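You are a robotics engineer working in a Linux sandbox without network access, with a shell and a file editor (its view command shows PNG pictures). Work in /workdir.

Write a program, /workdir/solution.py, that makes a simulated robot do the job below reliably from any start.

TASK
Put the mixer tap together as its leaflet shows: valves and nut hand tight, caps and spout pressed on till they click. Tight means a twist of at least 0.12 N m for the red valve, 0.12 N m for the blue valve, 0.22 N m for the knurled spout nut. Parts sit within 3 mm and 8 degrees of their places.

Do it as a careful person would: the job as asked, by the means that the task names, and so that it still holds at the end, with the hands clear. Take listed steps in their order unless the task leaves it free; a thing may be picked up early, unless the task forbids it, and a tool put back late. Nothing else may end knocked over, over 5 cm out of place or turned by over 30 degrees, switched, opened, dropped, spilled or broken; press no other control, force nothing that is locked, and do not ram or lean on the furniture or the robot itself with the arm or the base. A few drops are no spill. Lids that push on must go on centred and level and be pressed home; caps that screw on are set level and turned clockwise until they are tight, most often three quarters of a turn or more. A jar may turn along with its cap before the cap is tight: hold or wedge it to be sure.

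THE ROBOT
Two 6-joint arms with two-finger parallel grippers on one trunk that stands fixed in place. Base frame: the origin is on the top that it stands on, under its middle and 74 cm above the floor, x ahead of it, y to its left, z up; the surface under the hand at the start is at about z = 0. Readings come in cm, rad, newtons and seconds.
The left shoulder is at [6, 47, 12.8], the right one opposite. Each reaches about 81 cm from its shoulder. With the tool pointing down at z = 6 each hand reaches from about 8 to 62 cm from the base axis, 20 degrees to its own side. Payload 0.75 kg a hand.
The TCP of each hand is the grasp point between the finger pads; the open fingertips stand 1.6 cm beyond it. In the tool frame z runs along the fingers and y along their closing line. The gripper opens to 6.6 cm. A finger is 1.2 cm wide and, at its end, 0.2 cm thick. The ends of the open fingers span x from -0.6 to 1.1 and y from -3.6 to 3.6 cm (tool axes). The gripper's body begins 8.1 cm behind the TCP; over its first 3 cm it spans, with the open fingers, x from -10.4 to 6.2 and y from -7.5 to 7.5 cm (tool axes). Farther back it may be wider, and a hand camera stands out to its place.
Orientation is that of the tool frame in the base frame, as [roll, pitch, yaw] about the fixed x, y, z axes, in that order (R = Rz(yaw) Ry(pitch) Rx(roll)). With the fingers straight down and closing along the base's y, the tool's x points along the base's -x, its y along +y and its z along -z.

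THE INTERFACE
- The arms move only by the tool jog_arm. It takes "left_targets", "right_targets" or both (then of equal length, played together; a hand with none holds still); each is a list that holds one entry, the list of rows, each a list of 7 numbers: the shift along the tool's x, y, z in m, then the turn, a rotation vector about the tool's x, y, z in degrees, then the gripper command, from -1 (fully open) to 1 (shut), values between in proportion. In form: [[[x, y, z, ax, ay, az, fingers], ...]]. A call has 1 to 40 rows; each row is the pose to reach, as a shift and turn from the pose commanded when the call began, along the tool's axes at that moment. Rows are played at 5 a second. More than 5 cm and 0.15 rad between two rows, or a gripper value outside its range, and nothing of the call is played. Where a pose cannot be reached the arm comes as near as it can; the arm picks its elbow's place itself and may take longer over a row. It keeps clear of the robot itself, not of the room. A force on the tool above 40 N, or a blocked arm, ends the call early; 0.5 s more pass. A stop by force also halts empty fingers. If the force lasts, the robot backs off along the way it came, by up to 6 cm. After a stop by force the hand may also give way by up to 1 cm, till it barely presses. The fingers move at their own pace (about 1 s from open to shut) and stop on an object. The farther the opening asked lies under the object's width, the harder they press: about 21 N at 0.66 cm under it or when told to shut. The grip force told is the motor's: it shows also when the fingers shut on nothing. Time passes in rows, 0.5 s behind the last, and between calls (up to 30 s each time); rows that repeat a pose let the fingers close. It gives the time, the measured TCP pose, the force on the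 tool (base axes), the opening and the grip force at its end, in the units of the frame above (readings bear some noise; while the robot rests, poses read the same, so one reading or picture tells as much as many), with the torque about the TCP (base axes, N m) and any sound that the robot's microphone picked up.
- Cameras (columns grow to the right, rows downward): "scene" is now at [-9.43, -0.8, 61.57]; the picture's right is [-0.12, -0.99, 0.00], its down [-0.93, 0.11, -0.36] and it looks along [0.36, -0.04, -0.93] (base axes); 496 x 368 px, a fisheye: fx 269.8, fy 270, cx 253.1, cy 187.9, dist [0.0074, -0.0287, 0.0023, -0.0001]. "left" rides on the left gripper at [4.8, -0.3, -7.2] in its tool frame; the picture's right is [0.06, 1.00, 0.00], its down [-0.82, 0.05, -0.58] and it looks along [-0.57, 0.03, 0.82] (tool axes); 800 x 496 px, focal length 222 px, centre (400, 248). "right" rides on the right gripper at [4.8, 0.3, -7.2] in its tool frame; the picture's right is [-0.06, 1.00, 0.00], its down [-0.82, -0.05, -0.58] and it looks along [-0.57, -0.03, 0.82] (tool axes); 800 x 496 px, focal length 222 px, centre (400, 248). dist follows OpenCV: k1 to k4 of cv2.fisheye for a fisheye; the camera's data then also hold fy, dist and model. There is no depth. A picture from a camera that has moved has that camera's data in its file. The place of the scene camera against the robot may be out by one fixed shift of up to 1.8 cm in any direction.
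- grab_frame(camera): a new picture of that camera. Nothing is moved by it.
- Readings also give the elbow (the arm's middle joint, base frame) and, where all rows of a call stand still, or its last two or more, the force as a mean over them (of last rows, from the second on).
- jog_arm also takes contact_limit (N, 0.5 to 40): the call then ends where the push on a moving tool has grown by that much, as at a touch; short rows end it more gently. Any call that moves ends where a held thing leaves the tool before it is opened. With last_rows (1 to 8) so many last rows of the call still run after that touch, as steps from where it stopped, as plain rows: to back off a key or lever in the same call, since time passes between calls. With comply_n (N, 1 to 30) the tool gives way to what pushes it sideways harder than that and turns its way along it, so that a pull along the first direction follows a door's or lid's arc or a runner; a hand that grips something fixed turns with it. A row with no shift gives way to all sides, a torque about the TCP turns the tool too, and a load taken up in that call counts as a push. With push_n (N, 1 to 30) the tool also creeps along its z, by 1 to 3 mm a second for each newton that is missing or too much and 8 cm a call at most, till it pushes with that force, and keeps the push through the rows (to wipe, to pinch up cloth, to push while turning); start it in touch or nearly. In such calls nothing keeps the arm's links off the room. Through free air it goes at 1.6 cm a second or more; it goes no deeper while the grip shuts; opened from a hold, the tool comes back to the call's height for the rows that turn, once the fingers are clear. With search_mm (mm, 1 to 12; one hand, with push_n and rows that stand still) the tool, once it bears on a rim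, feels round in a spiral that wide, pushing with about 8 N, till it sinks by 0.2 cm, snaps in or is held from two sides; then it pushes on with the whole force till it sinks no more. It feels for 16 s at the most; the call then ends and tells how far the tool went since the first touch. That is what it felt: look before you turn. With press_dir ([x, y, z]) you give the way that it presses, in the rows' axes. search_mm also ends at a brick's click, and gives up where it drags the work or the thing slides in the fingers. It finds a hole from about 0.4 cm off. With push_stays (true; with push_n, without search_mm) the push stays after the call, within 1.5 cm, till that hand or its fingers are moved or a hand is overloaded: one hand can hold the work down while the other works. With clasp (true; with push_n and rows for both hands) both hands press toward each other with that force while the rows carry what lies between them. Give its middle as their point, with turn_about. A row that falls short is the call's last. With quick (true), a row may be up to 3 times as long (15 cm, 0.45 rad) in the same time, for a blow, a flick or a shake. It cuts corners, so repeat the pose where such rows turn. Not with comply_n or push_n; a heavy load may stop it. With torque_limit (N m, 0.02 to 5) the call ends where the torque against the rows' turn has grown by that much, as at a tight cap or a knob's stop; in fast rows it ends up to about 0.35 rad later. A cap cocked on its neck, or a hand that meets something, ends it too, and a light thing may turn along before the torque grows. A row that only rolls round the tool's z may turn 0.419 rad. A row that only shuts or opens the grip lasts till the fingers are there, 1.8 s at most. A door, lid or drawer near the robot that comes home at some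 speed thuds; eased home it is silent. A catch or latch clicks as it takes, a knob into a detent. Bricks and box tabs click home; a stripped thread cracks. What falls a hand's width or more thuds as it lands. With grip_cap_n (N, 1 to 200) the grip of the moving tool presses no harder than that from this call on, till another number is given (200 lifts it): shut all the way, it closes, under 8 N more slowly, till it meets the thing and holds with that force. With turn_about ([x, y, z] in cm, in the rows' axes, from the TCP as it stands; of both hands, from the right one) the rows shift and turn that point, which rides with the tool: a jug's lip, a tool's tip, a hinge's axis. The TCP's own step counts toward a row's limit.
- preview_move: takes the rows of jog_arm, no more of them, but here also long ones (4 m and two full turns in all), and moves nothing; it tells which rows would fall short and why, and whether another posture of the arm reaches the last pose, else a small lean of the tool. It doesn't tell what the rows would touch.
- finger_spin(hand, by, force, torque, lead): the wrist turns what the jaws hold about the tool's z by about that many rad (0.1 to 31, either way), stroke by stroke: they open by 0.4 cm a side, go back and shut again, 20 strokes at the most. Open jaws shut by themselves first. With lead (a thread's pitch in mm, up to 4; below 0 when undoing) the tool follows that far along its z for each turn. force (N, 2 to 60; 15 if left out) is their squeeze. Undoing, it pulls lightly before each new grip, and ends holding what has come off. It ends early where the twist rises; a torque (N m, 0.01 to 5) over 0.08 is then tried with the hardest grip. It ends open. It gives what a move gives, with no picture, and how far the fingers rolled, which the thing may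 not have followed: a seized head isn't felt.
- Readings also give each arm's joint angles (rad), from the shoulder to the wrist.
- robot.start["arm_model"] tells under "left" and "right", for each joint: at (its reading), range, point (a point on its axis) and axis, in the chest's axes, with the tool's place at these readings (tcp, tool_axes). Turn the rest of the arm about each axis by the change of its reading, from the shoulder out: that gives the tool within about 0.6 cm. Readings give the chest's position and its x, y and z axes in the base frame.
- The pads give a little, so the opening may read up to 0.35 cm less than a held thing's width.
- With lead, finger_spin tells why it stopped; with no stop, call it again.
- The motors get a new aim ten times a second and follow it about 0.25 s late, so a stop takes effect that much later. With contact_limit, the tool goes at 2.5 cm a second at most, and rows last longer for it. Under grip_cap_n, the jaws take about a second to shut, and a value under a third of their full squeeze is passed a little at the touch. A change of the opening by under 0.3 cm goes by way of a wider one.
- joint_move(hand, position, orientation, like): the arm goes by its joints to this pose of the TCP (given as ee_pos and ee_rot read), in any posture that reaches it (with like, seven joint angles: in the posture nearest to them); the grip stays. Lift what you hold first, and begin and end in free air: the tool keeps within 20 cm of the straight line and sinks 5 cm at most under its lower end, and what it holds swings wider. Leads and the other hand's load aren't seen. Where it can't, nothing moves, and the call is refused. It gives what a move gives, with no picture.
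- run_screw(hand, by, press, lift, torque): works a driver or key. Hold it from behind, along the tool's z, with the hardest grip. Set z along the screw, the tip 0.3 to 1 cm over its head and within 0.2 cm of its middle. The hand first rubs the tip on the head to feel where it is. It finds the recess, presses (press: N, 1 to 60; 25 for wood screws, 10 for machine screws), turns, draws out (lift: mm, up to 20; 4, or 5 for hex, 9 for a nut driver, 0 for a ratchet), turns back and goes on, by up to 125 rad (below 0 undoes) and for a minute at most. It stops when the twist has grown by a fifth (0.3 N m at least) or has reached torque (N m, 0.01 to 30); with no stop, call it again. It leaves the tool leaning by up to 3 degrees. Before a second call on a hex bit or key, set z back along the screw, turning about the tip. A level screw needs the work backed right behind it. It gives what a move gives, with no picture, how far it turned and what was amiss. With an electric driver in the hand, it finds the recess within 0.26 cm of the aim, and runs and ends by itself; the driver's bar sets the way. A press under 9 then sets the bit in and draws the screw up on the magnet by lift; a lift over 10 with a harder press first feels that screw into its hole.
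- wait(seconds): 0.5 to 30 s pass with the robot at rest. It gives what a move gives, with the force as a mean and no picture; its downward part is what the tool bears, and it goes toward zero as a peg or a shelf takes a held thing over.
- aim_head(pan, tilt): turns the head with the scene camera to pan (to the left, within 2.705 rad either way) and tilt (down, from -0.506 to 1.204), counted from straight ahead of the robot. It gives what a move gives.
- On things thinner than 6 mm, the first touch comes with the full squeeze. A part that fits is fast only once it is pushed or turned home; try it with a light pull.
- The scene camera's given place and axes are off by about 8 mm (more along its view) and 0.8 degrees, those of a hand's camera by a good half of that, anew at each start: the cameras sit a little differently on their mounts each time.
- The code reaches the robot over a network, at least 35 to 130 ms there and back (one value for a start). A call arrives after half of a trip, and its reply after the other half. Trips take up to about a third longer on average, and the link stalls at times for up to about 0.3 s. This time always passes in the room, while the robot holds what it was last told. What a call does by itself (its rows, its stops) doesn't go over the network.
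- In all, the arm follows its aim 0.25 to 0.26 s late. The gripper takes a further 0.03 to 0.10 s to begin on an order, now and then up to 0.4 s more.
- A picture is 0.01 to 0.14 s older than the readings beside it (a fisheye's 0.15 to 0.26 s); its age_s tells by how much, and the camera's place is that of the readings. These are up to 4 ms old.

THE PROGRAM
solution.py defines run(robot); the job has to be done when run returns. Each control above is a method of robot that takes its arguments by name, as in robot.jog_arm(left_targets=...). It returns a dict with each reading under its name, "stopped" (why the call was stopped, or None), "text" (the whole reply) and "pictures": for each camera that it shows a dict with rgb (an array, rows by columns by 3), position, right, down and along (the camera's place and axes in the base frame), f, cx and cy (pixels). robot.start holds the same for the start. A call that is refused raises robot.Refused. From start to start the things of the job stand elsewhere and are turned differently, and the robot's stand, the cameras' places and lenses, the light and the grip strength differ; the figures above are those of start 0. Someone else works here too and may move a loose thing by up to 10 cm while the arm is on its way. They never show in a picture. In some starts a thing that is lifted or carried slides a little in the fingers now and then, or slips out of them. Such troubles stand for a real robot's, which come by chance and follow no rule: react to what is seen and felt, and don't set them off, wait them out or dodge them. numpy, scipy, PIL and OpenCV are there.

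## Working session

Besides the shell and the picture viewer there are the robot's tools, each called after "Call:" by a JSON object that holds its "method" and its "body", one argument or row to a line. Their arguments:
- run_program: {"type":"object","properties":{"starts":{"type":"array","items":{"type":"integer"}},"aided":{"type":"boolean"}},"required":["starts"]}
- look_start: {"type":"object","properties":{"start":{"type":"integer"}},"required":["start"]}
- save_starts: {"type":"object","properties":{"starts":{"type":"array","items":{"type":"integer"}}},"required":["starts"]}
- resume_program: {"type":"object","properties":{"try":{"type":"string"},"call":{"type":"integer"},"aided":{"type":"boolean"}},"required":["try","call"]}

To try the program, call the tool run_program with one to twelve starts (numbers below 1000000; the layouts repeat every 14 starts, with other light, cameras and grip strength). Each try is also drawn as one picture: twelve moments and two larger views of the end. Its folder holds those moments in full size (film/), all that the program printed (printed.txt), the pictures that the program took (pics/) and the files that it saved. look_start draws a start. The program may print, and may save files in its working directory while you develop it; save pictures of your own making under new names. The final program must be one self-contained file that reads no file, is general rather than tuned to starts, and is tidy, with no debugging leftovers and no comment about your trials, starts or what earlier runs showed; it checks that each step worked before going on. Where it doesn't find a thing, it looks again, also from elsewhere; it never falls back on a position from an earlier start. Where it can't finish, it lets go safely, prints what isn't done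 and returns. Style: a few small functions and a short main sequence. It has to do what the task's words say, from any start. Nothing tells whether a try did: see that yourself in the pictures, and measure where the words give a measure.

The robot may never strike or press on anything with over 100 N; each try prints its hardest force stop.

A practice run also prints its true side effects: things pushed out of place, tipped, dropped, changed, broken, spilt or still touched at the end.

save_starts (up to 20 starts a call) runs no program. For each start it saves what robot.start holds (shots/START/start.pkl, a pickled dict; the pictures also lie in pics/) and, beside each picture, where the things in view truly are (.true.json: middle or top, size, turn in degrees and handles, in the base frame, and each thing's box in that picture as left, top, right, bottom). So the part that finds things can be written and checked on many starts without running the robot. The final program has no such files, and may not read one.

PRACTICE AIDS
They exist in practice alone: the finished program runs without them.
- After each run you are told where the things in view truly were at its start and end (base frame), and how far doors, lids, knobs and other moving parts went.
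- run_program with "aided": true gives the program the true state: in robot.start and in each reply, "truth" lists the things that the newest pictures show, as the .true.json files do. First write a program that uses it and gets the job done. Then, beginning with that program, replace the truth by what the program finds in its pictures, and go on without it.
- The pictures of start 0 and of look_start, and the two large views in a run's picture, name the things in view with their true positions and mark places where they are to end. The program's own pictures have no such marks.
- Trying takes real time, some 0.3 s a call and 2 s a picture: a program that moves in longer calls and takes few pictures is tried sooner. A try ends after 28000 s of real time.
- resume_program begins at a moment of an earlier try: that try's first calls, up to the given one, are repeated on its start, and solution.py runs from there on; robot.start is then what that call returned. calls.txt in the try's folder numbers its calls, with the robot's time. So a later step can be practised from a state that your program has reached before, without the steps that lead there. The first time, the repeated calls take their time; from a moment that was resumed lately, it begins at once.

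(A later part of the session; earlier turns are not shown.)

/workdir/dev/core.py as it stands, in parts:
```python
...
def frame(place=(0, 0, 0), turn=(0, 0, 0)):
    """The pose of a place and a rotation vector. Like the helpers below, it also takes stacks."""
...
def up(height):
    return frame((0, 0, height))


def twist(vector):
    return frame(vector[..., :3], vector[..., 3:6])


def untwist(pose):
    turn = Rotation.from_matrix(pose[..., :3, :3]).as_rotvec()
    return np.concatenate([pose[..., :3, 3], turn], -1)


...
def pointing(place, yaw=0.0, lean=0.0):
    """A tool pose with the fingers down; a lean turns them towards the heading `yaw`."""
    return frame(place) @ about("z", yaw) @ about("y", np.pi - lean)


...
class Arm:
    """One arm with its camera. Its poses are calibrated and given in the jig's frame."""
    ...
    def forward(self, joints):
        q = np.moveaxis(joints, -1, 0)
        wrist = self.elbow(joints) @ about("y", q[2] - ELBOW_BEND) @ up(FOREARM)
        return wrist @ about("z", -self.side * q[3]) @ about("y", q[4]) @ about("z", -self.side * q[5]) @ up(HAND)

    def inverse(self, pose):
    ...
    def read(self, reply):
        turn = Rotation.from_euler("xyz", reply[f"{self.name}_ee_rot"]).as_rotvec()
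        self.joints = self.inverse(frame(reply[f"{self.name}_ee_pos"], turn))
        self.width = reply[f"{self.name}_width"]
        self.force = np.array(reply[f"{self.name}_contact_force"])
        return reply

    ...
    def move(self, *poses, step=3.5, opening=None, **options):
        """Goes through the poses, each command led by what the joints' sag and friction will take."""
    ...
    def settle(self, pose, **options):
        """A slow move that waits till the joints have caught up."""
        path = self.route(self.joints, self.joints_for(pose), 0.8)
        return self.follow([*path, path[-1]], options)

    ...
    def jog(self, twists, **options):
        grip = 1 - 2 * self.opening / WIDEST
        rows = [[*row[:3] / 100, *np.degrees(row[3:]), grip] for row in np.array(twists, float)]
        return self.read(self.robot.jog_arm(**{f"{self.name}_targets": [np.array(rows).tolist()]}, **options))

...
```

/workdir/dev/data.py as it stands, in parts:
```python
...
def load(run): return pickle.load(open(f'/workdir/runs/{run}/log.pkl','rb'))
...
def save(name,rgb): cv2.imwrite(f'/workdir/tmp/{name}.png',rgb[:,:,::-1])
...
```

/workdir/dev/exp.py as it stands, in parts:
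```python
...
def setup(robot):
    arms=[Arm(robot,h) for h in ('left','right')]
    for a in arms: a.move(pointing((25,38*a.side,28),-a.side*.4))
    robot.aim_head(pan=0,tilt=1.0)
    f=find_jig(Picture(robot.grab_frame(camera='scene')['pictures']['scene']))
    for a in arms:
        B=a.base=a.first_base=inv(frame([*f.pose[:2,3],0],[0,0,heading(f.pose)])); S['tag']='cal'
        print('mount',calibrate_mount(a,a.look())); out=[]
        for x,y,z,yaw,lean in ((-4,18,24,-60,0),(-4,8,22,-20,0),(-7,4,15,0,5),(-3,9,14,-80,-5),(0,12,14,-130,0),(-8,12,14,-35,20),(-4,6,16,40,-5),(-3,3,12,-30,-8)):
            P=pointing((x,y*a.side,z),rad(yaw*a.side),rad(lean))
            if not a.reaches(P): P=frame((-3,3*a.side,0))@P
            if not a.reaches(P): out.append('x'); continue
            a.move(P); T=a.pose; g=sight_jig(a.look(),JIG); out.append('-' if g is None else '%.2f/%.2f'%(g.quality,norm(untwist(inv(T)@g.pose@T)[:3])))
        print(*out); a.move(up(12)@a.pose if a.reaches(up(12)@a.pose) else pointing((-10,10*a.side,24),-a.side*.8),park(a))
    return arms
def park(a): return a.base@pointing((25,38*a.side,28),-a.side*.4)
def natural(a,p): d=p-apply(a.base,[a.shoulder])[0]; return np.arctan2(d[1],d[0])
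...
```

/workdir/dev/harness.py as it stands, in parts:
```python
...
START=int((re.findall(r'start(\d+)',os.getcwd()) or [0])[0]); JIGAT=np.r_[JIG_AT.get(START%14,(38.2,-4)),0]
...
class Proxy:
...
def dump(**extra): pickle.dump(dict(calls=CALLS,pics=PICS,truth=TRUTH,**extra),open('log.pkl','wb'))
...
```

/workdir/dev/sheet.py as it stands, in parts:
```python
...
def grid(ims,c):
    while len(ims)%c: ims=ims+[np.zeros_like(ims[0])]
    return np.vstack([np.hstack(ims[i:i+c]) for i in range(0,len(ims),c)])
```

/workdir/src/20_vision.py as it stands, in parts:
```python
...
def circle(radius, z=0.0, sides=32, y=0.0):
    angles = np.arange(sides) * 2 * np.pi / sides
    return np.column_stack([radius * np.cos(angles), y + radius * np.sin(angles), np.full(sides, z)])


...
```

View /workdir/tmp/a.png

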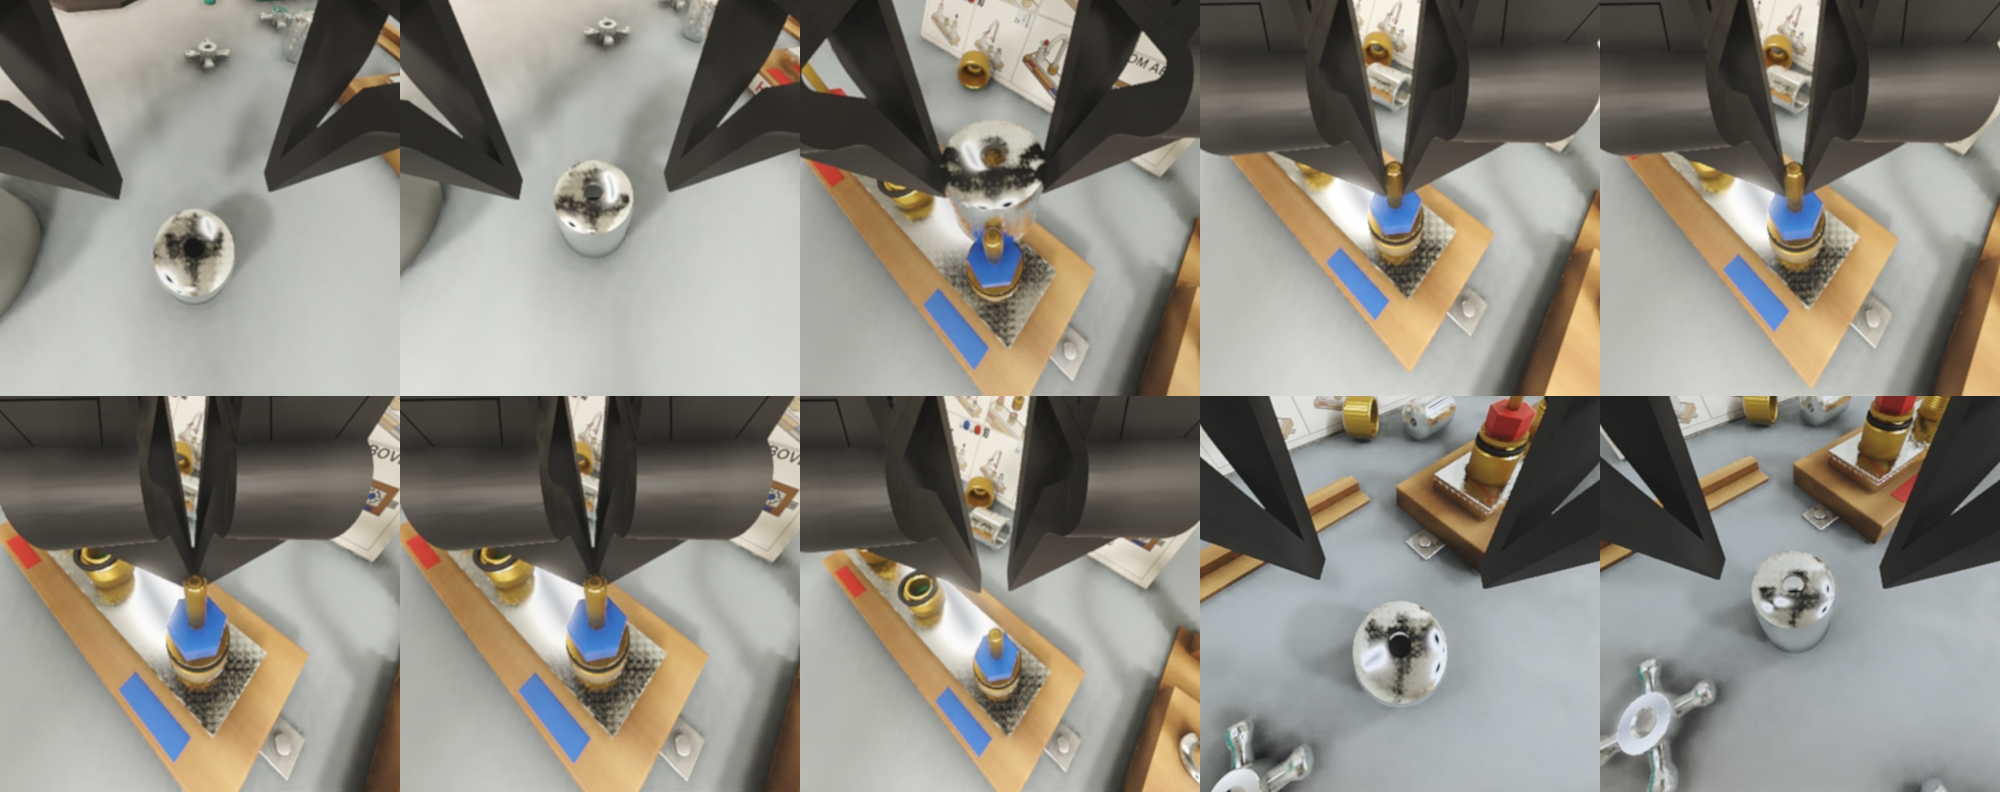

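```bash
cd /workdir && cat > dev/t.py <<'E'
from off import *
def mk(h):
    a=C.Arm.__new__(C.Arm); a.name=h; a.side=1 if h=='left' else -1; a.shoulder=np.array([6,47*a.side,12.8]); return a
np.set_printoptions(precision=1,suppress=True,linewidth=200)
L=load('011_start12')
h='right'; a=mk(h); D=[];E=[]
for c in L['calls'][1:]:
    if h+'_ee_pos' in c['r']:
        a.read(c['r']); q=np.array(c['r'][h+'_joint angles'])[[0,1,3,4,5,6]]; D.append((a.joints-q)*1000); E.append((a.forward(q)[:3,3]-c['r'][h+'_ee_pos'])*10)
        if 73<=c['n']<=77 or 82<=c['n']<=86 or 95<=c['n']<=103: print(c['n'],c['r'][h+'_ee_pos'],c['r'][h+'_ee_rot'],c['r'][h+'_joint angles'],D[-1],c['r'][h+'_contact_force'])
print(np.mean(D,0),np.std(D,0),np.std(E,0))
print(L['calls'][86]['r']['text'])
E
python dev/t.py
```

```text
73 [50.06, -6.47, 3.95] [-3.122, -0.138, 0.159] [0.764, 0.922, 0.0, 0.733, -0.065, 1.363, -2.527] [ 0.4 -2.   1.4  1.4 -0.2 -1.3] [-8.8, -8.7, -1.2]
74 [50.12, -6.53, 3.94] [-3.126, -0.141, 0.152] [0.764, 0.922, 0.0, 0.733, -0.07, 1.363, -2.52] [ 1.  -1.5  0.9  0.4  0.1  0.4] [-4.2, -4.3, -0.2]
75 [49.92, -6.33, 3.9] [-3.126, -0.138, 0.159] [0.768, 0.922, 0.0, 0.733, -0.068, 1.363, -2.524] [ 1.   0.9 -2.5  0.5  3.5  1. ] [-6.9, -6.0, -1.7]
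76 [50.38, -6.8, 2.29] [-3.123, -0.15, 0.157] [0.759, 0.92, 0.0, 0.791, -0.072, 1.297, -2.527] [ 0.1  0.7 -1.2 -0.   0.3  1. ] [4.7, 5.1, 1.4]
77 [50.34, -6.85, 2.29] [-3.124, -0.147, 0.157] [0.759, 0.922, 0.0, 0.789, -0.072, 1.3, -2.527] [-0.3 -1.5  1.   1.   0.4  0.3] [-3.6, -2.3, 0.6]
82 [38.33, -13.1, 9.64] [3.133, -0.157, -2.148] [0.817, 0.543, 0.0, 1.232, -0.019, 1.524, -0.175] [ 0.2 -1.5  0.9 -0.  -0.8  1.7] [-4.7, -5.3, -1.9]
83 [38.44, -12.89, 9.52] [3.129, -0.154, -2.142] [0.817, 0.55, 0.0, 1.223, -0.016, 1.524, -0.182] [ 0.  -0.8  0.7  0.5 -1.6  2.4] [-5.6, -5.8, -0.9]
84 [38.37, -13.03, 9.56] [3.131, -0.163, -2.149] [0.817, 0.55, 0.0, 1.223, -0.017, 1.531, -0.173] [ 0.1 -0.1 -0.8 -0.9  0.9  0.6] [-1.0, -0.5, 0.5]
85 [38.37, -13.04, 9.55] [3.129, -0.162, -2.138] [0.817, 0.55, 0.0, 1.223, -0.017, 1.531, -0.183] [-0.2 -1.   0.8 -0.6 -0.7 -0.6] [0.4, 1.3, 0.5]
86 [38.27, -13.24, 8.98] [3.129, -0.187, -2.138] [0.817, 0.564, 0.0, 1.222, -0.023, 1.543, -0.183] [ 0.4  0.3 -1.9  0.9  0.4  0.6] [-3.7, -4.2, -2.0]
96 [23.94, -37.55, 27.66] [3.114, -0.019, -2.768] [0.456, -0.49, 0.0, 1.876, 0.03, 1.773, 0.087] [ 0.2 -0.6 -0.9 -0.3  0.6  1.6] [3.2, 1.9, 1.0]
98 [23.93, -37.56, 27.65] [3.114, -0.019, -2.768] [0.456, -0.49, 0.0, 1.876, 0.03, 1.773, 0.087] [-0.  -1.1 -0.2 -0.3  0.4  1.4] [2.3, 1.5, 1.5]
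99 [23.92, -37.57, 27.65] [3.114, -0.019, -2.768] [0.456, -0.492, 0.0, 1.876, 0.03, 1.775, 0.087] [-0.3  0.5  0.1 -0.3 -1.4  1.1] [1.7, 1.6, -0.3]
100 [23.89, -37.6, 27.64] [3.114, -0.019, -2.768] [0.456, -0.492, 0.0, 1.876, 0.03, 1.775, 0.087] [-0.9 -0.9  1.4 -0.3 -1.3  0.5] [2.4, 1.1, 1.3]
101 [23.88, -37.61, 27.64] [3.114, -0.019, -2.768] [0.456, -0.492, 0.0, 1.878, 0.03, 1.775, 0.087] [-1.1 -1.3 -0.3 -0.3 -1.2  0.3] [2.6, 1.8, 0.9]
102 [23.87, -37.61, 27.64] [3.114, -0.019, -2.768] [0.456, -0.492, 0.0, 1.878, 0.03, 1.775, 0.087] [-0.9 -1.6 -0.1 -0.3 -1.1  0.5] [2.2, 1.7, 1.6]
103 [23.87, -37.62, 27.64] [3.114, -0.019, -2.768] [0.456, -0.492, 0.0, 1.878, 0.03, 1.775, 0.087] [-1.4 -1.7 -0.  -0.4 -1.1  0. ] [1.8, 0.9, -0.1]
[-0.  -0.2  0.1  0.  -0.5  0.6] [0.8 1.  1.2 0.9 1.1 1.3] [0.3 0.2 0.3]
time: 133.3
left_ee_pos: [24.03, 38.38, 27.75]
left_ee_rot: [-3.089, -0.023, 2.796]
left_contact_force: [0.4, -0.3, 0.0]
left_wrist_torque: [0.01, 0.0, 0.0]
left_width: 6.62
left_grasp_force: 0.1
left_joint angles: [0.393, -0.497, 0.0, 1.878, 0.054, 1.782, 0.058]
left_elbow: [-2.21, 50.2, 41.77]
right_ee_pos: [38.27, -13.24, 8.98]
right_ee_rot: [3.129, -0.187, -2.138]
right_contact_force: [-3.7, -4.2, -2.0]
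right_wrist_torque: [0.07, -0.11, 0.02]
right_width: 1.59
right_grasp_force: 32.8
right_joint angles: [0.817, 0.564, 0.0, 1.222, -0.023, 1.543, -0.183]
right_elbow: [20.41, -31.69, 35.26]
right joints allow a turn about the tool's z of: [3.142, -2.793]
chest position: [0.01, 0.01, 12.78]
chest axes: [[1.0, 0.0, 0.0], [0.0, 1.0, 0.0], [0.0, 0.0, 1.0]]
head pan, tilt: [-0.002, 1.002]
stopped in row 4 (right hand): the force on the tool changed by as much as was asked; the commanded pose now lies on the row's line, as far along as the tool got
```

```bash
cd /workdir && cat > dev/t.py <<'E'
from off import *
def mk(h):
    a=C.Arm.__new__(C.Arm); a.name=h; a.side=1 if h=='left' else -1; a.shoulder=np.array([6,47*a.side,12.8]); return a
np.set_printoptions(precision=0,suppress=True,linewidth=220,formatter={'float':lambda x:'%4.0f'%x})
L=load('011_start4')
for h in ('right',):
    a=mk(h); a.read(L['calls'][0]['r']); t0=0; H=[]
    for c in L['calls'][1:]:
        if c['name']=='jog_arm' and h+'_targets' in c['kw']:
            rows=np.array(c['kw'][h+'_targets'][0]); tw=np.c_[rows[:,:3]*100,np.radians(rows[:,3:6])]; q0=a.joints; w0=a.width
            dc=a.inverse(a.forward(q0)@C.twist(tw[-1]))-q0; a.read(c['r'])
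            H.append((c['n'],len(rows),dc*1000,(a.joints-q0)*1000,w0,a.width,bool(c['r']['stopped'])))
    for i,e in enumerate(H):
        if not abs(e[2]).max()>.01 and e[4]>6.5 and i>2:
            for f in H[i-2:i+1]: print(f[0],'%2d'%f[1],'dc',f[2],'dq',f[3])
            print()
E
python dev/t.py | head -48
```

```text
43  4 dc [ -23  -97  141   14  -79  -18] dq [ -19  -49  120    9  -66  -16]
45  2 dc [  -5  -10   19   -0  -13   -4] dq [  -6  -10   16    2   -5   -7]
46  1 dc [   0    0    0    0    0    0] dq [  -0   -0    0    0   -0   -0]

47  3 dc [   7   52   18   -6  -39   11] dq [   4   10   19   -2  -44   14]
48  3 dc [  -9   16    6   -0  -12  -21] dq [  -4   16    4   -0  -10  -20]
49  1 dc [   0    0   -0   -0    0    0] dq [  -2    1    0    2   -0   -4]

93  5 dc [  21   87 -101    9   20   24] dq [  18   90  -81    4    2   24]
95  2 dc [   3  -34   -3    0    8   -0] dq [   2   -1  -16    2   20   -2]
96  1 dc [   0    0    0   -0   -0    0] dq [   0    0   -2   -0    3   -0]

158  5 dc [  -1 -124  200    9 -120   18] dq [   1  -85  205    1 -127   21]
160  2 dc [  -2   -3  -23    3   15  -21] dq [  -0   -4   -2    5    2  -11]
161  1 dc [   0   -0    0   -0    0    0] dq [  -1   -1   -5    3    3   -4]

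236  6 dc [ -28  -98  127  148 -109 -465] dq [ -30  -65  130  142 -116 -456]
238  4 dc [ -31   -4    1   92   -3 -261] dq [ -32   -2    0  102   -2 -270]
239  1 dc [  -0    0    0    0    0   -0] dq [  -1   -0   -0    3    1   -4]

281  5 dc [  13  -86  124    0  -67  432] dq [  12  -46  131   -4  -85  429]
283  2 dc [ -11  -12  -23    4   22   78] dq [ -10  -11   -7    8   14   77]
284  1 dc [   0    0    0   -0   -0    0] dq [   0   -1   -1    2    0   -1]

320  5 dc [   2  -75  129   -0  -85   12] dq [   4  -41  130   -2  -88    6]
322  2 dc [  -9   -3   -0   -0   11  -12] dq [  -9   -4    3    5   -1  -13]
323  1 dc [   0    0    0   -0   -0   -0] dq [  -2   -0    0    3    3   -4]

358  5 dc [  -6  -93  136    3  -74   -2] dq [   1  -52  135   -1  -75    3]
360  2 dc [  -1   -8    2    4    0   -5] dq [  -3   -1   -0    6    1   -6]
361  1 dc [   0    0   -0   -0    0   -0] dq [  -0   -3    2    0   -1    1]

427  5 dc [  33  -90  138   -3  -81   24] dq [  30  -48  137   -1  -84   22]
429  2 dc [  -9   -6    3   -3    0    9] dq [  -5   -4    1   -1    1    8]
430  1 dc [   0    0    0    0    0    0] dq [  -1   -2    1   -1   -0   -0]

481  5 dc [  40  -72   95   25  -68   24] dq [  36  -42  103   19  -67   16]
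483  2 dc [   4   41  -25    0   -2   -0] dq [   8    1   -4    1   -8    4]
484  1 dc [   0    0    0    0    0    0] dq [   0    0   -3    1    0   -1]

517  5 dc [  13  -96   97   -0  -31   23] dq [   9  -71  101   -2  -44   19]
519  2 dc [  -8   -1  -24   -0   27  -14] dq [ -16   -3   -8    2   20  -17]
520  1 dc [   0    0    0   -0   -0   -0] dq [  10   -0   -2   -6    3   16]

551  5 dc [  31 -124  204    1  -95   15] dq [  27  -86  187    3  -84   13]
553  2 dc [  -8   -6    2   -6   -4    3] dq [  -3   -8    5   -4   -5    4]
554  1 dc [  -0    0    0   -0   -0   -0] dq [  -2    1   -3   -1    3    3]
```

```bash
cd /workdir && sed -i 's/^def park(a)/def rest(a)/; s/,park(a))/,rest(a))/' dev/exp.py && cat > solution.py <<'E'
import sys; sys.path.insert(0,'/workdir/dev')
from aid import *
def run(robot):
    robot=Proxy(robot); arms=[Arm(robot,h) for h in ('left','right')]; D=[]
    try:
        for a in arms: a.base=frame(-JIGAT); a.move(rest(a))
        a=arms[START%2]; P=pointing((0,9 if a.side>0 else 0,13),-a.side*.9); a.move(up(5)@P,P); a.settle(up(-1)@P)
        cmd=a.command.copy()
        def go(tag,dq,rows=1,hold=0):
            nonlocal cmd
            cs=np.r_[np.linspace(cmd,cmd+dq,rows+1)[1:],np.tile(cmd+dq,(hold,1))]
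            r=a.jog(untwist(inv(a.forward(cmd))@a.forward(cs))); cmd=cmd+dq; D.append((tag,r['time'],cmd.copy(),a.joints,a.force,r[a.name+'_wrist_torque']))
        def wait(tag,t=.5):
            r=a.read(robot.wait(seconds=t)); D.append((tag,r['time'],cmd.copy(),a.joints,a.force,r[a.name+'_wrist_torque']))
        wait('w');wait('w')
        for j,s in ((0,1.5),(1,6),(2,4),(3,2),(4,2.5),(5,2)):
            e=np.eye(6)[j]*s/1000
            go(f'j{j} big',-8*e,4); wait('w'); go(f'j{j} big',12*e,4); wait('w'); wait('w'); wait('w',2)
            for k in range(2): go(f'j{j} +',e/2); wait('w')
            for k in range(10): go(f'j{j} -',-e,1,2)
            wait('w'); go(f'j{j} big',5*e,2); wait('w')
        for d in ((30,0,0,0,0,0),(-30,0,0,0,0,0),(0,-70,90,0,-50,0),(0,70,-90,0,50,0),(0,0,0,0,0,300),(0,0,0,0,0,-300)):
            go('fast',np.array(d)/1000,3)
            for k in range(4): wait('w')
        a.opening=3; go('grip',np.zeros(6)); wait('w'); a.opening=0; go('grip',np.zeros(6)); wait('w'); a.opening=6.6; go('grip',np.zeros(6)); wait('w')
    except Exception as e: print(traceback.format_exc()[-500:])
    finally: dump(D=D)
E
```

```text
(no output)
```

Call:
{"method": "run_program", "body": {
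  "starts": [4,13]
}}

```text
start 4: the program ran to its end; ended at 218 s after 180 calls; force stops 0; side effects: none; picture: runs/012_start4/film.png
truly, at the start (base frame, cm): cover plate middle [24.7, 1.0, 0.7], turned -78.0 degrees; valve seat middle [33.3, -20.4, 0.7], turned -112.0 degrees; seal ring middle [47.4, 27.2, 1.7], turned -80.0 degrees; valve seat middle [47.1, -16.9, 0.7], turned -34.0 degrees; seal ring middle [46.9, 21.5, 1.7], turned -86.0 degrees; flow limiter middle [41.7, 23.7, 0.7], turned -55.0 degrees; seal ring middle [46.8, 15.8, 1.7], turned -99.0 degrees; valve shroud middle [15.3, -2.8, 2.5], turned 67.0 degrees; cross handle middle [33.5, 27.2, 1.0], turned 77.0 degrees; valve shroud middle [33.2, 18.7, 2.5], turned 91.0 degrees; cross handle middle [21.0, 19.7, 1.0], turned -98.0 degrees; red valve middle [44.6, -41.2, 3.3], turned 161.0 degrees; red index cap middle [54.3, -34.8, 0.6], turned -46.0 degrees; blue valve middle [33.9, -36.4, 3.3], turned 9.0 degrees; blue index cap middle [14.9, -35.9, 0.6], turned 38.0 degrees; knurled spout nut middle [12.1, -11.8, 1.6], turned -54.0 degrees
truly, at the end (base frame, cm): cover plate middle [24.7, 1.0, 0.7], turned -78.0 degrees; valve seat middle [33.3, -20.4, 0.7], turned -112.0 degrees; seal ring middle [47.4, 27.2, 1.7], turned -80.0 degrees; valve seat middle [47.1, -16.9, 0.7], turned -34.0 degrees; seal ring middle [46.9, 21.5, 1.7], turned -86.0 degrees; flow limiter middle [41.7, 23.7, 0.7], turned -55.0 degrees; seal ring middle [46.8, 15.8, 1.7], turned -99.0 degrees; valve shroud middle [15.3, -2.8, 2.5], turned 67.0 degrees; cross handle middle [33.5, 27.2, 1.0], turned 77.0 degrees; valve shroud middle [33.2, 18.7, 2.5], turned 91.0 degrees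; cross handle middle [21.0, 19.7, 1.0], turned -98.0 degrees; red valve middle [44.6, -41.2, 3.3], turned 161.0 degrees; red index cap middle [54.3, -34.8, 0.6], turned -46.0 degrees; blue valve middle [33.9, -36.4, 3.3], turned 9.0 degrees; blue index cap middle [14.9, -35.9, 0.6], turned 38.0 degrees; knurled spout nut middle [12.1, -11.8, 1.6], turned -54.0 degrees

start 13: the program ran to its end; ended at 228 s after 180 calls; force stops 0; side effects: none; picture: runs/012_start13/film.png
truly, at the start (base frame, cm): cover plate middle [14.5, -6.0, 0.7], turned 66.0 degrees; valve seat middle [50.5, 6.3, 0.7], turned -34.0 degrees; seal ring middle [46.9, 26.6, 1.7], turned -89.0 degrees; valve seat middle [30.4, -14.5, 0.7], turned 68.0 degrees; seal ring middle [47.2, 19.7, 1.7], turned -92.0 degrees; flow limiter middle [39.8, 17.2, 0.7], turned 89.0 degrees; seal ring middle [47.3, 14.2, 1.7], turned -93.0 degrees; valve shroud middle [31.6, 21.2, 2.5], turned 13.0 degrees; cross handle middle [20.7, 22.9, 1.0], turned -144.0 degrees; valve shroud middle [27.9, 2.1, 2.5], turned 23.0 degrees; cross handle middle [16.9, 12.3, 1.0], turned 106.0 degrees; red valve middle [21.3, -29.2, 3.3], turned 166.0 degrees; red index cap middle [18.5, -20.9, 0.6], turned -98.0 degrees; blue valve middle [36.1, -36.6, 3.3], turned 28.0 degrees; blue index cap middle [16.3, -36.1, 0.6], turned 172.0 degrees; knurled spout nut middle [9.1, -30.8, 1.6], turned 64.0 degrees
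truly, at the end (base frame, cm): cover plate middle [14.5, -6.0, 0.7], turned 66.0 degrees; valve seat middle [50.5, 6.3, 0.7], turned -34.0 degrees; seal ring middle [46.9, 26.6, 1.7], turned -89.0 degrees; valve seat middle [30.4, -14.5, 0.7], turned 68.0 degrees; seal ring middle [47.2, 19.7, 1.7], turned -92.0 degrees; flow limiter middle [39.8, 17.2, 0.7], turned 89.0 degrees; seal ring middle [47.3, 14.2, 1.7], turned -93.0 degrees; valve shroud middle [31.6, 21.2, 2.5], turned 13.0 degrees; cross handle middle [20.7, 22.9, 1.0], turned -144.0 degrees; valve shroud middle [27.9, 2.1, 2.5], turned 23.0 degrees; cross handle middle [16.9, 12.3, 1.0], turned 106.0 degrees; red valve middle [21.3, -29.2, 3.3], turned 166.0 degrees; red index cap middle [18.5, -20.9, 0.6], turned -98.0 degrees; blue valve middle [36.1, -36.6, 3.3], turned 28.0 degrees; blue index cap middle [16.3, -36.1, 0.6], turned 172.0 degrees; knurled spout nut middle [9.1, -30.8, 1.6], turned 64.0 degrees
```

```bash
cd /workdir; cat > dev/plot.py <<'E'
import numpy as np, cv2
COL=[(220,0,0),(0,150,0),(0,0,220),(200,120,0),(160,0,160),(0,160,160),(0,0,0)]
def plot(series,w=620,h=260,title=''):
    im=np.full((h,w,3),255,'u1'); X=np.concatenate([s[0] for s in series]); Y=np.concatenate([s[1] for s in series])
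    x0,x1,y0,y1=X.min(),X.max()+1e-9,Y.min(),Y.max()+1e-9
    f=lambda x,y:(int(40+(x-x0)/(x1-x0)*(w-50)),int(h-20-(y-y0)/(y1-y0)*(h-35)))
    for v in np.linspace(y0,y1,6): cv2.line(im,f(x0,v),f(x1,v),(230,230,230),1); cv2.putText(im,'%.3g'%v,(0,f(x0,v)[1]+4),0,.35,(0,0,0))
    for v in np.linspace(x0,x1,6): cv2.putText(im,'%.3g'%v,(f(v,y0)[0]-12,h-4),0,.35,(0,0,0))
    for (x,y,*o),c in zip(series,COL*9):
        P=[f(a,b) for a,b in zip(x,y)]
        if not o: cv2.polylines(im,[np.array(P)],False,c,1,cv2.LINE_AA)
        for p in P: cv2.circle(im,p,2,c,-1)
    cv2.putText(im,title,(45,11),0,.45,(0,0,0)); return im
E
cat > dev/t.py <<'E'
from off import *
from plot import plot
ims=[]
for k in (4,13):
    D=load(f'012_start{k}')['D']; tags=[d[0] for d in D]; t=np.array([d[1] for d in D]); c=np.array([d[2] for d in D])*1000; q=np.array([d[3] for d in D])*1000
    st=[tags.index(f'j{j} big') for j in range(6)]+[tags.index('fast')]
    for j in range(6):
        s=slice(st[j]-1,st[j+1]); i=np.arange(len(t))[s]; ims.append(plot([(i,c[s,j]-c[st[j]-1,j]),(i,q[s,j]-q[st[j]-1,j])]+[(i,q[s,m]-q[st[j]-1,m]) for m in range(6) if m!=j][:0],330,260,f'{k} j{j} cmd red, read green'))
    np.set_printoptions(formatter={'float':lambda x:'%5.1f'%x})
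    print(k,np.diff(t)[2:8])
    for i in range(st[6],len(D)):
        if tags[i]=='fast': print('fast',c[i]-c[i-1],'then',*[(q[i+m]-q[i+m-1]) for m in (1,2)],q[i+4]-q[i+2])
        if tags[i]=='grip': print('grip',q[i]-q[i-1],q[i+1]-q[i])
    print('Tz',[round(D[i][5][2],2) for i in range(st[5],st[6])],[round(d[5][2],2) for d in D[-16:]])
save('a',grid(ims,6))
E
python dev/t.py
```

```text
4 [  1.1   1.4   1.1   1.0   2.6   0.8]
fast [ 30.0   0.0   0.0   0.0   0.0   0.0] then [  0.1   0.4  -1.0  -0.0   0.6  -0.9] [  0.0   0.0   0.0   0.0   0.0   0.0] [  0.4   0.4  -1.4  -0.0   1.0   0.4]
fast [-30.0   0.0   0.0   0.0   0.0   0.0] then [ -0.4   0.2  -0.6   0.0   0.5  -0.4] [ -0.1   0.3  -0.8   0.0   0.5  -0.1] [ -0.4   0.2  -0.7   0.0   0.5  -0.4]
fast [  0.0 -70.0  90.0   0.0 -50.0   0.0] then [ -0.2  -0.7   0.9   0.0  -0.2  -0.2] [ -0.2  -0.7   0.9  -0.0  -0.2   1.8] [ -0.1  -1.1   0.8   0.0   0.2  -0.1]
fast [  0.0  70.0 -90.0   0.0  50.0   0.0] then [ -0.3   3.7  -5.1   2.0   4.4  -0.4] [ -0.0   0.6  -1.5   0.0   0.8  -0.0] [ -0.2   0.9  -2.0   0.0   1.0  -0.2]
fast [  0.0   0.0   0.0   0.0   0.0 300.0] then [ -0.1   0.3   0.1  -0.0  -0.4   1.9] [  0.2  -0.1   0.8  -1.0  -0.4   0.3] [  0.4   0.5   0.4  -0.0  -0.9   0.4]
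fast [  0.0   0.0   0.0   0.0   0.0 -300.0] then [ -0.4   0.5  -0.2   2.0  -0.3  -4.5] [ -0.3  -0.0   0.8   0.0  -0.7  -0.3] [ -0.7   0.8  -1.1   0.0   0.3  -0.7]
grip [ -0.0   0.7  -1.2   0.0   0.5  -0.0] [  0.1   0.4  -0.3  -0.0  -0.0   0.1]
grip [ -0.1  -1.6   2.8  -0.0  -3.2  -0.2] [  0.1   0.4  -0.3  -0.0  -0.0   0.1]
grip [ -0.2   2.2  -3.5   0.0   3.3  -0.1] [ -0.1  -0.3   1.3   0.0  -0.9  -0.1]
Tz [0.03, 0.04, 0.02, 0.01, -0.03, -0.01, 0.03, -0.02, -0.01, -0.01, -0.04, -0.04, 0.02, -0.01, -0.04, 0.01, 0.03, 0.01, 0.01, 0.03, -0.01, 0.01, 0.0] [-0.03, 0.0, -0.02, 0.0, -0.02, 0.03, 0.04, 0.03, 0.02, 0.02, 0.0, 0.02, -0.01, 0.03, 0.0, -0.02]
13 [  1.1   1.5   1.1   1.1   2.7   0.8]
fast [ 30.0   0.0   0.0   0.0   0.0   0.0] then [  0.1  -0.3   1.1   0.0  -0.9   0.2] [  0.1  -0.3   0.8   0.0  -0.6   0.2] [  0.3  -0.6   1.7   0.0  -1.1   0.3]
fast [-30.0   0.0   0.0   0.0   0.0   0.0] then [ -0.7   0.1  -0.2  -0.0   0.1  -0.7] [ -0.3  -0.1   0.2  -0.0  -0.1  -0.3] [ -0.1   0.3  -0.6  -0.0   0.3  -0.1]
fast [  0.0 -70.0  90.0   0.0 -50.0   0.0] then [ -0.3  -1.9   2.7  -0.0  -0.8  -0.3] [ -0.1  -0.4   0.4  -0.0   0.0  -0.1] [ -0.2  -1.5   1.7  -0.0  -0.2  -0.2]
fast [  0.0  70.0 -90.0   0.0  50.0   0.0] then [ -0.1   0.4  -0.7  -0.0  -0.7  -0.1] [ -0.1   8.1 -13.9  -0.8  12.8  -0.1] [  0.2   0.6  -2.1   0.1  -0.5   0.2]
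fast [  0.0   0.0   0.0   0.0   0.0 300.0] then [  0.5   0.5  -1.9  -0.5   8.9   6.5] [ -0.0   0.7  -1.9  -0.0   1.2  -0.0] [  0.2  -0.5   0.6  -0.6  -2.0   0.2]
fast [  0.0   0.0   0.0   0.0   0.0 -300.0] then [ -0.5  -1.4   2.2   1.1  -2.8  -0.5] [ -0.5   0.3   0.1   1.0  -0.4  -0.5] [ -0.2   1.0  -2.2  -0.0   1.2  -0.2]
grip [  0.2   0.3   1.5  -0.1  -3.7   0.2] [ -0.1   0.3  -0.6  -0.0   0.3  -0.1]
grip [ -0.4  -2.0   3.9   0.1   3.0  -0.4] [ -0.0   0.7  -1.3  -0.0   0.6  -0.0]
grip [ -0.1   1.1  -1.7  -0.1  -4.4  -0.1] [  0.4   0.0  -0.1  -1.2   0.1   0.4]
Tz [-0.01, -0.06, 0.06, 0.02, 0.04, 0.03, 0.0, -0.04, 0.0, 0.03, 0.0, 0.01, 0.02, -0.02, 0.0, -0.01, -0.02, -0.04, -0.03, -0.04, -0.03, -0.02, 0.0] [0.01, -0.03, 0.0, 0.01, 0.01, 0.02, -0.01, 0.02, 0.03, -0.01, -0.01, 0.03, -0.02, 0.01, 0.02, 0.02]
```

View /workdir/tmp/a.png

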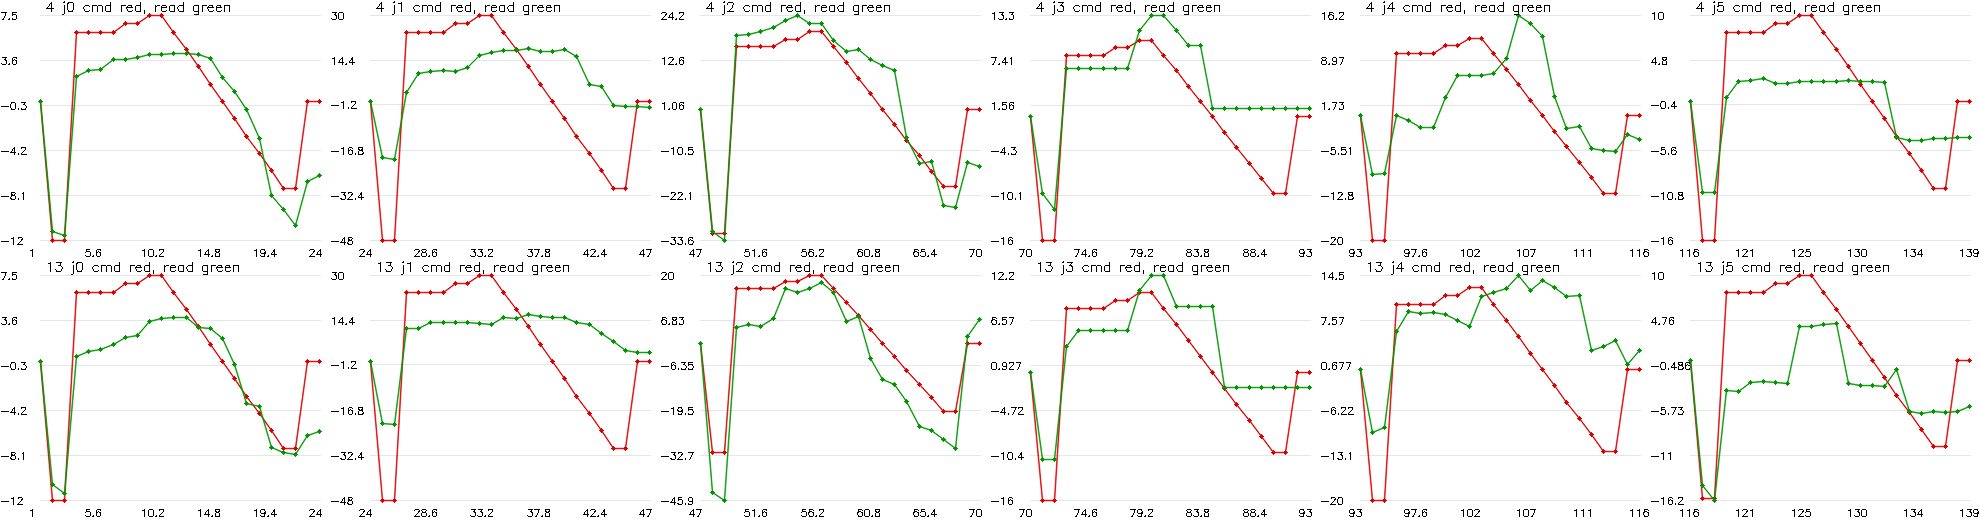

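```bash
cd /workdir && cat > dev/t.py <<'E'
from off import *
from plot import plot
ims=[]
def mk(h):
    a=C.Arm.__new__(C.Arm); a.name=h; a.side=1 if h=='left' else -1; a.shoulder=np.array([6,47*a.side,12.8]); return a
for k in (4,13):
    L=load(f'012_start{k}'); D=L['D']; h=('left','right')[k%2]; a=mk(h); R=[c['r'] for c in L['calls']][-len(D):]
    tags=[d[0] for d in D]; c=np.array([d[2] for d in D])*1000; q=np.array([d[3] for d in D])*1000
    raw=np.array([r[h+'_joint angles'] for r in R])[:,[0,1,3,4,5,6]]*1000; pos=np.array([r[h+'_ee_pos'] for r in R])
    st=[tags.index(f'j{j} big') for j in range(6)]+[tags.index('fast')]
    for j in range(6):
        s=slice(st[j]-1,st[j+1]); i=np.arange(len(D))[s]; q0=q[st[j]-1]/1000
        J=(a.forward(q0+np.eye(6)[j]*1e-3)-a.forward(q0))[:3,3]; bypos=(pos[s]-pos[st[j]-1])@J/(J@J+1e-12)
        ims.append(plot([(i,c[s,j]-c[st[j]-1,j]),(i,q[s,j]-q[st[j]-1,j]),(i,raw[s,j]-raw[st[j]-1,j]),(i,bypos*(j<5))],330,260,f'{k} j{j} cmd r, ik g, raw b, pos o'))
    if k==4:
        for i in range(st[3]+4,st[4]): print(tags[i],R[i][h+'_ee_pos'],R[i][h+'_ee_rot'],raw[i],R[i][h+'_elbow'])
save('a',grid(ims,6))
E
python dev/t.py
```

```text
w [38.34, 5.23, 12.09] [-3.136, 0.002, 2.239] [ 909.  648.  960.    5. 1532.    5.] [20.01, 29.13, 33.44]
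w [38.34, 5.23, 12.07] [-3.136, 0.002, 2.239] [ 909.  648.  962.    5. 1532.    5.] [20.01, 29.13, 33.44]
j3 + [38.33, 5.23, 12.06] [-3.136, 0.002, 2.239] [ 909.  648.  962.    5. 1532.    5.] [20.22, 28.85, 33.08]
w [38.33, 5.22, 12.06] [-3.136, 0.002, 2.239] [ 909.  648.  962.    5. 1532.    5.] [20.22, 28.85, 33.08]
j3 + [38.28, 5.16, 12.05] [-3.131, 0.002, 2.239] [ 909.  648.  962.   10. 1532.    7.] [20.22, 28.85, 33.08]
w [38.28, 5.15, 12.04] [-3.129, 0.002, 2.239] [ 909.  648.  962.   12. 1532.    7.] [20.22, 28.85, 33.08]
j3 - [38.28, 5.15, 12.04] [-3.129, 0.002, 2.239] [ 909.  648.  962.   12. 1532.    7.] [20.22, 28.85, 33.08]
j3 - [38.36, 5.12, 11.98] [-3.131, 0.005, 2.239] [ 909.  648.  963.   10. 1525.    5.] [19.87, 28.96, 33.2]
j3 - [38.35, 5.13, 11.93] [-3.133, 0.005, 2.239] [ 909.  648.  965.    9. 1525.    5.] [19.87, 28.96, 33.2]
j3 - [38.3, 5.19, 11.79] [-3.133, 0.002, 2.239] [ 909.  646.  970.    9. 1524.    5.] [19.87, 28.96, 33.2]
j3 - [38.42, 5.33, 11.85] [3.142, 0.0, 2.239] [ 909.  648.  967.    0. 1527.    5.] [19.84, 28.9, 33.08]
j3 - [38.43, 5.32, 11.87] [3.142, 0.0, 2.239] [ 909.  648.  967.    0. 1527.    5.] [19.84, 28.9, 33.08]
j3 - [38.44, 5.32, 11.88] [3.142, 0.0, 2.239] [ 909.  648.  967.    0. 1527.    5.] [19.84, 28.9, 33.08]
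j3 - [38.44, 5.32, 11.89] [3.142, 0.002, 2.239] [ 909.  648.  967.    0. 1527.    5.] [19.84, 28.9, 33.08]
j3 - [38.42, 5.36, 11.84] [3.142, 0.0, 2.239] [ 909.  648.  969.    0. 1527.    5.] [19.84, 28.9, 33.08]
j3 - [38.41, 5.39, 11.73] [3.142, -0.003, 2.239] [ 909.  646.  974.    0. 1525.    5.] [20.04, 29.13, 33.11]
w [38.41, 5.41, 11.71] [3.142, -0.003, 2.239] [ 909.  646.  974.    0. 1525.    5.] [20.04, 29.13, 33.11]
j3 big [38.42, 5.4, 11.72] [3.142, -0.003, 2.239] [ 909.  648.  974.    0. 1525.    5.] [20.04, 29.13, 33.11]
w [38.42, 5.39, 11.73] [3.142, -0.002, 2.239] [ 909.  648.  972.    0. 1525.    5.] [20.04, 29.13, 33.11]
```

View /workdir/tmp/a.png

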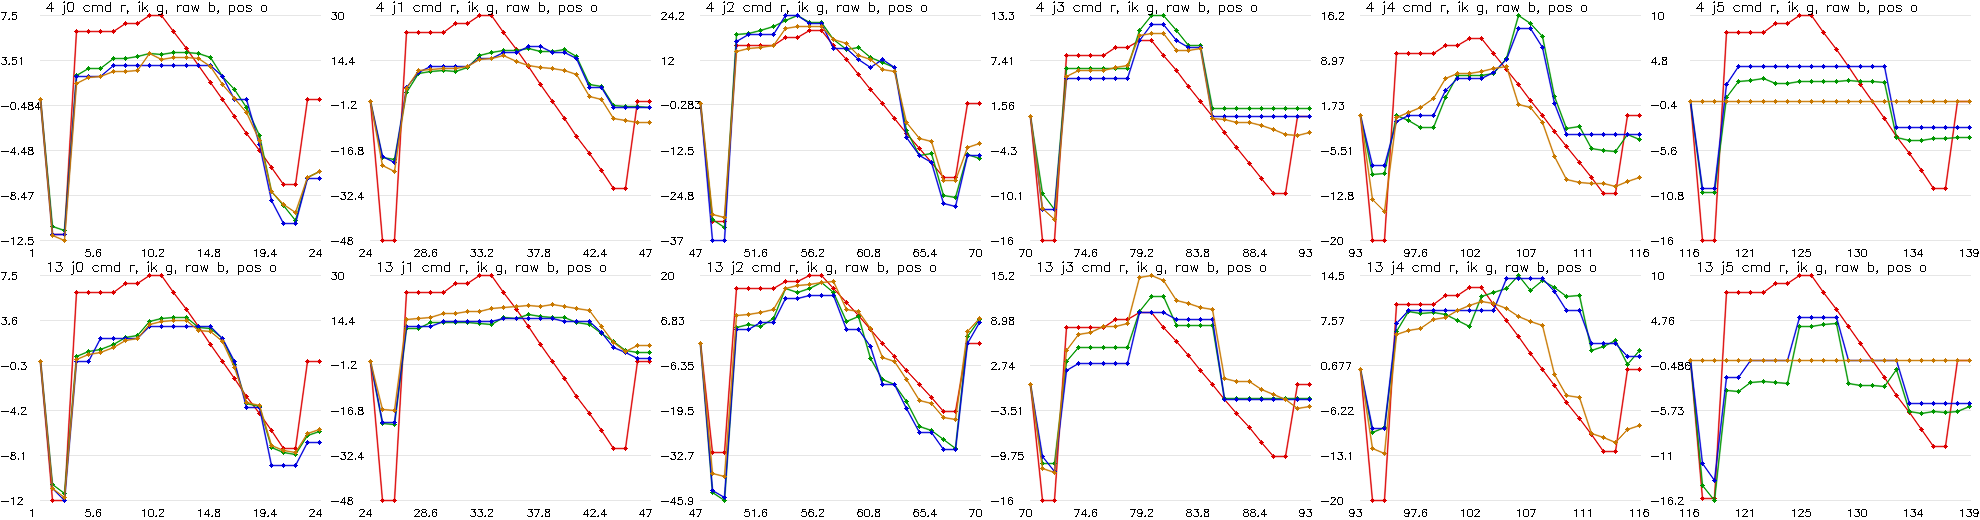

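```bash
cd /workdir && cat > dev/t2.py <<'E'
import pickle,sys; sys.path.insert(0,'/workdir/dev')
import numpy as np, cv2
from plot import plot
import core as C
def mk(h):
    a=C.Arm.__new__(C.Arm); a.name=h; a.side=1 if h=='left' else -1; a.shoulder=np.array([6,47*a.side,12.8]); return a
ims=[]
for k in (4,13):
    L=pickle.load(open(f'/workdir/runs/012_start{k}/log.pkl','rb')); D=L['D']; h=('left','right')[k%2]; a=mk(h)
    c=np.array([d[2] for d in D]); q=np.array([d[3] for d in D]); n=np.arange(len(D)); N=140
    ims.append(plot([(n[:N],1000*(q-c)[:N,j]-1000*(q-c)[:N,j].mean()) for j in range(6)],1900,420,'q-c: j0 red j1 green j2 blue j3 orange j4 purple j5 teal'))
cv2.imwrite('/workdir/tmp/b.png',np.vstack(ims)[:,:,::-1])
E
python dev/t2.py
```

```text
(no output)
```

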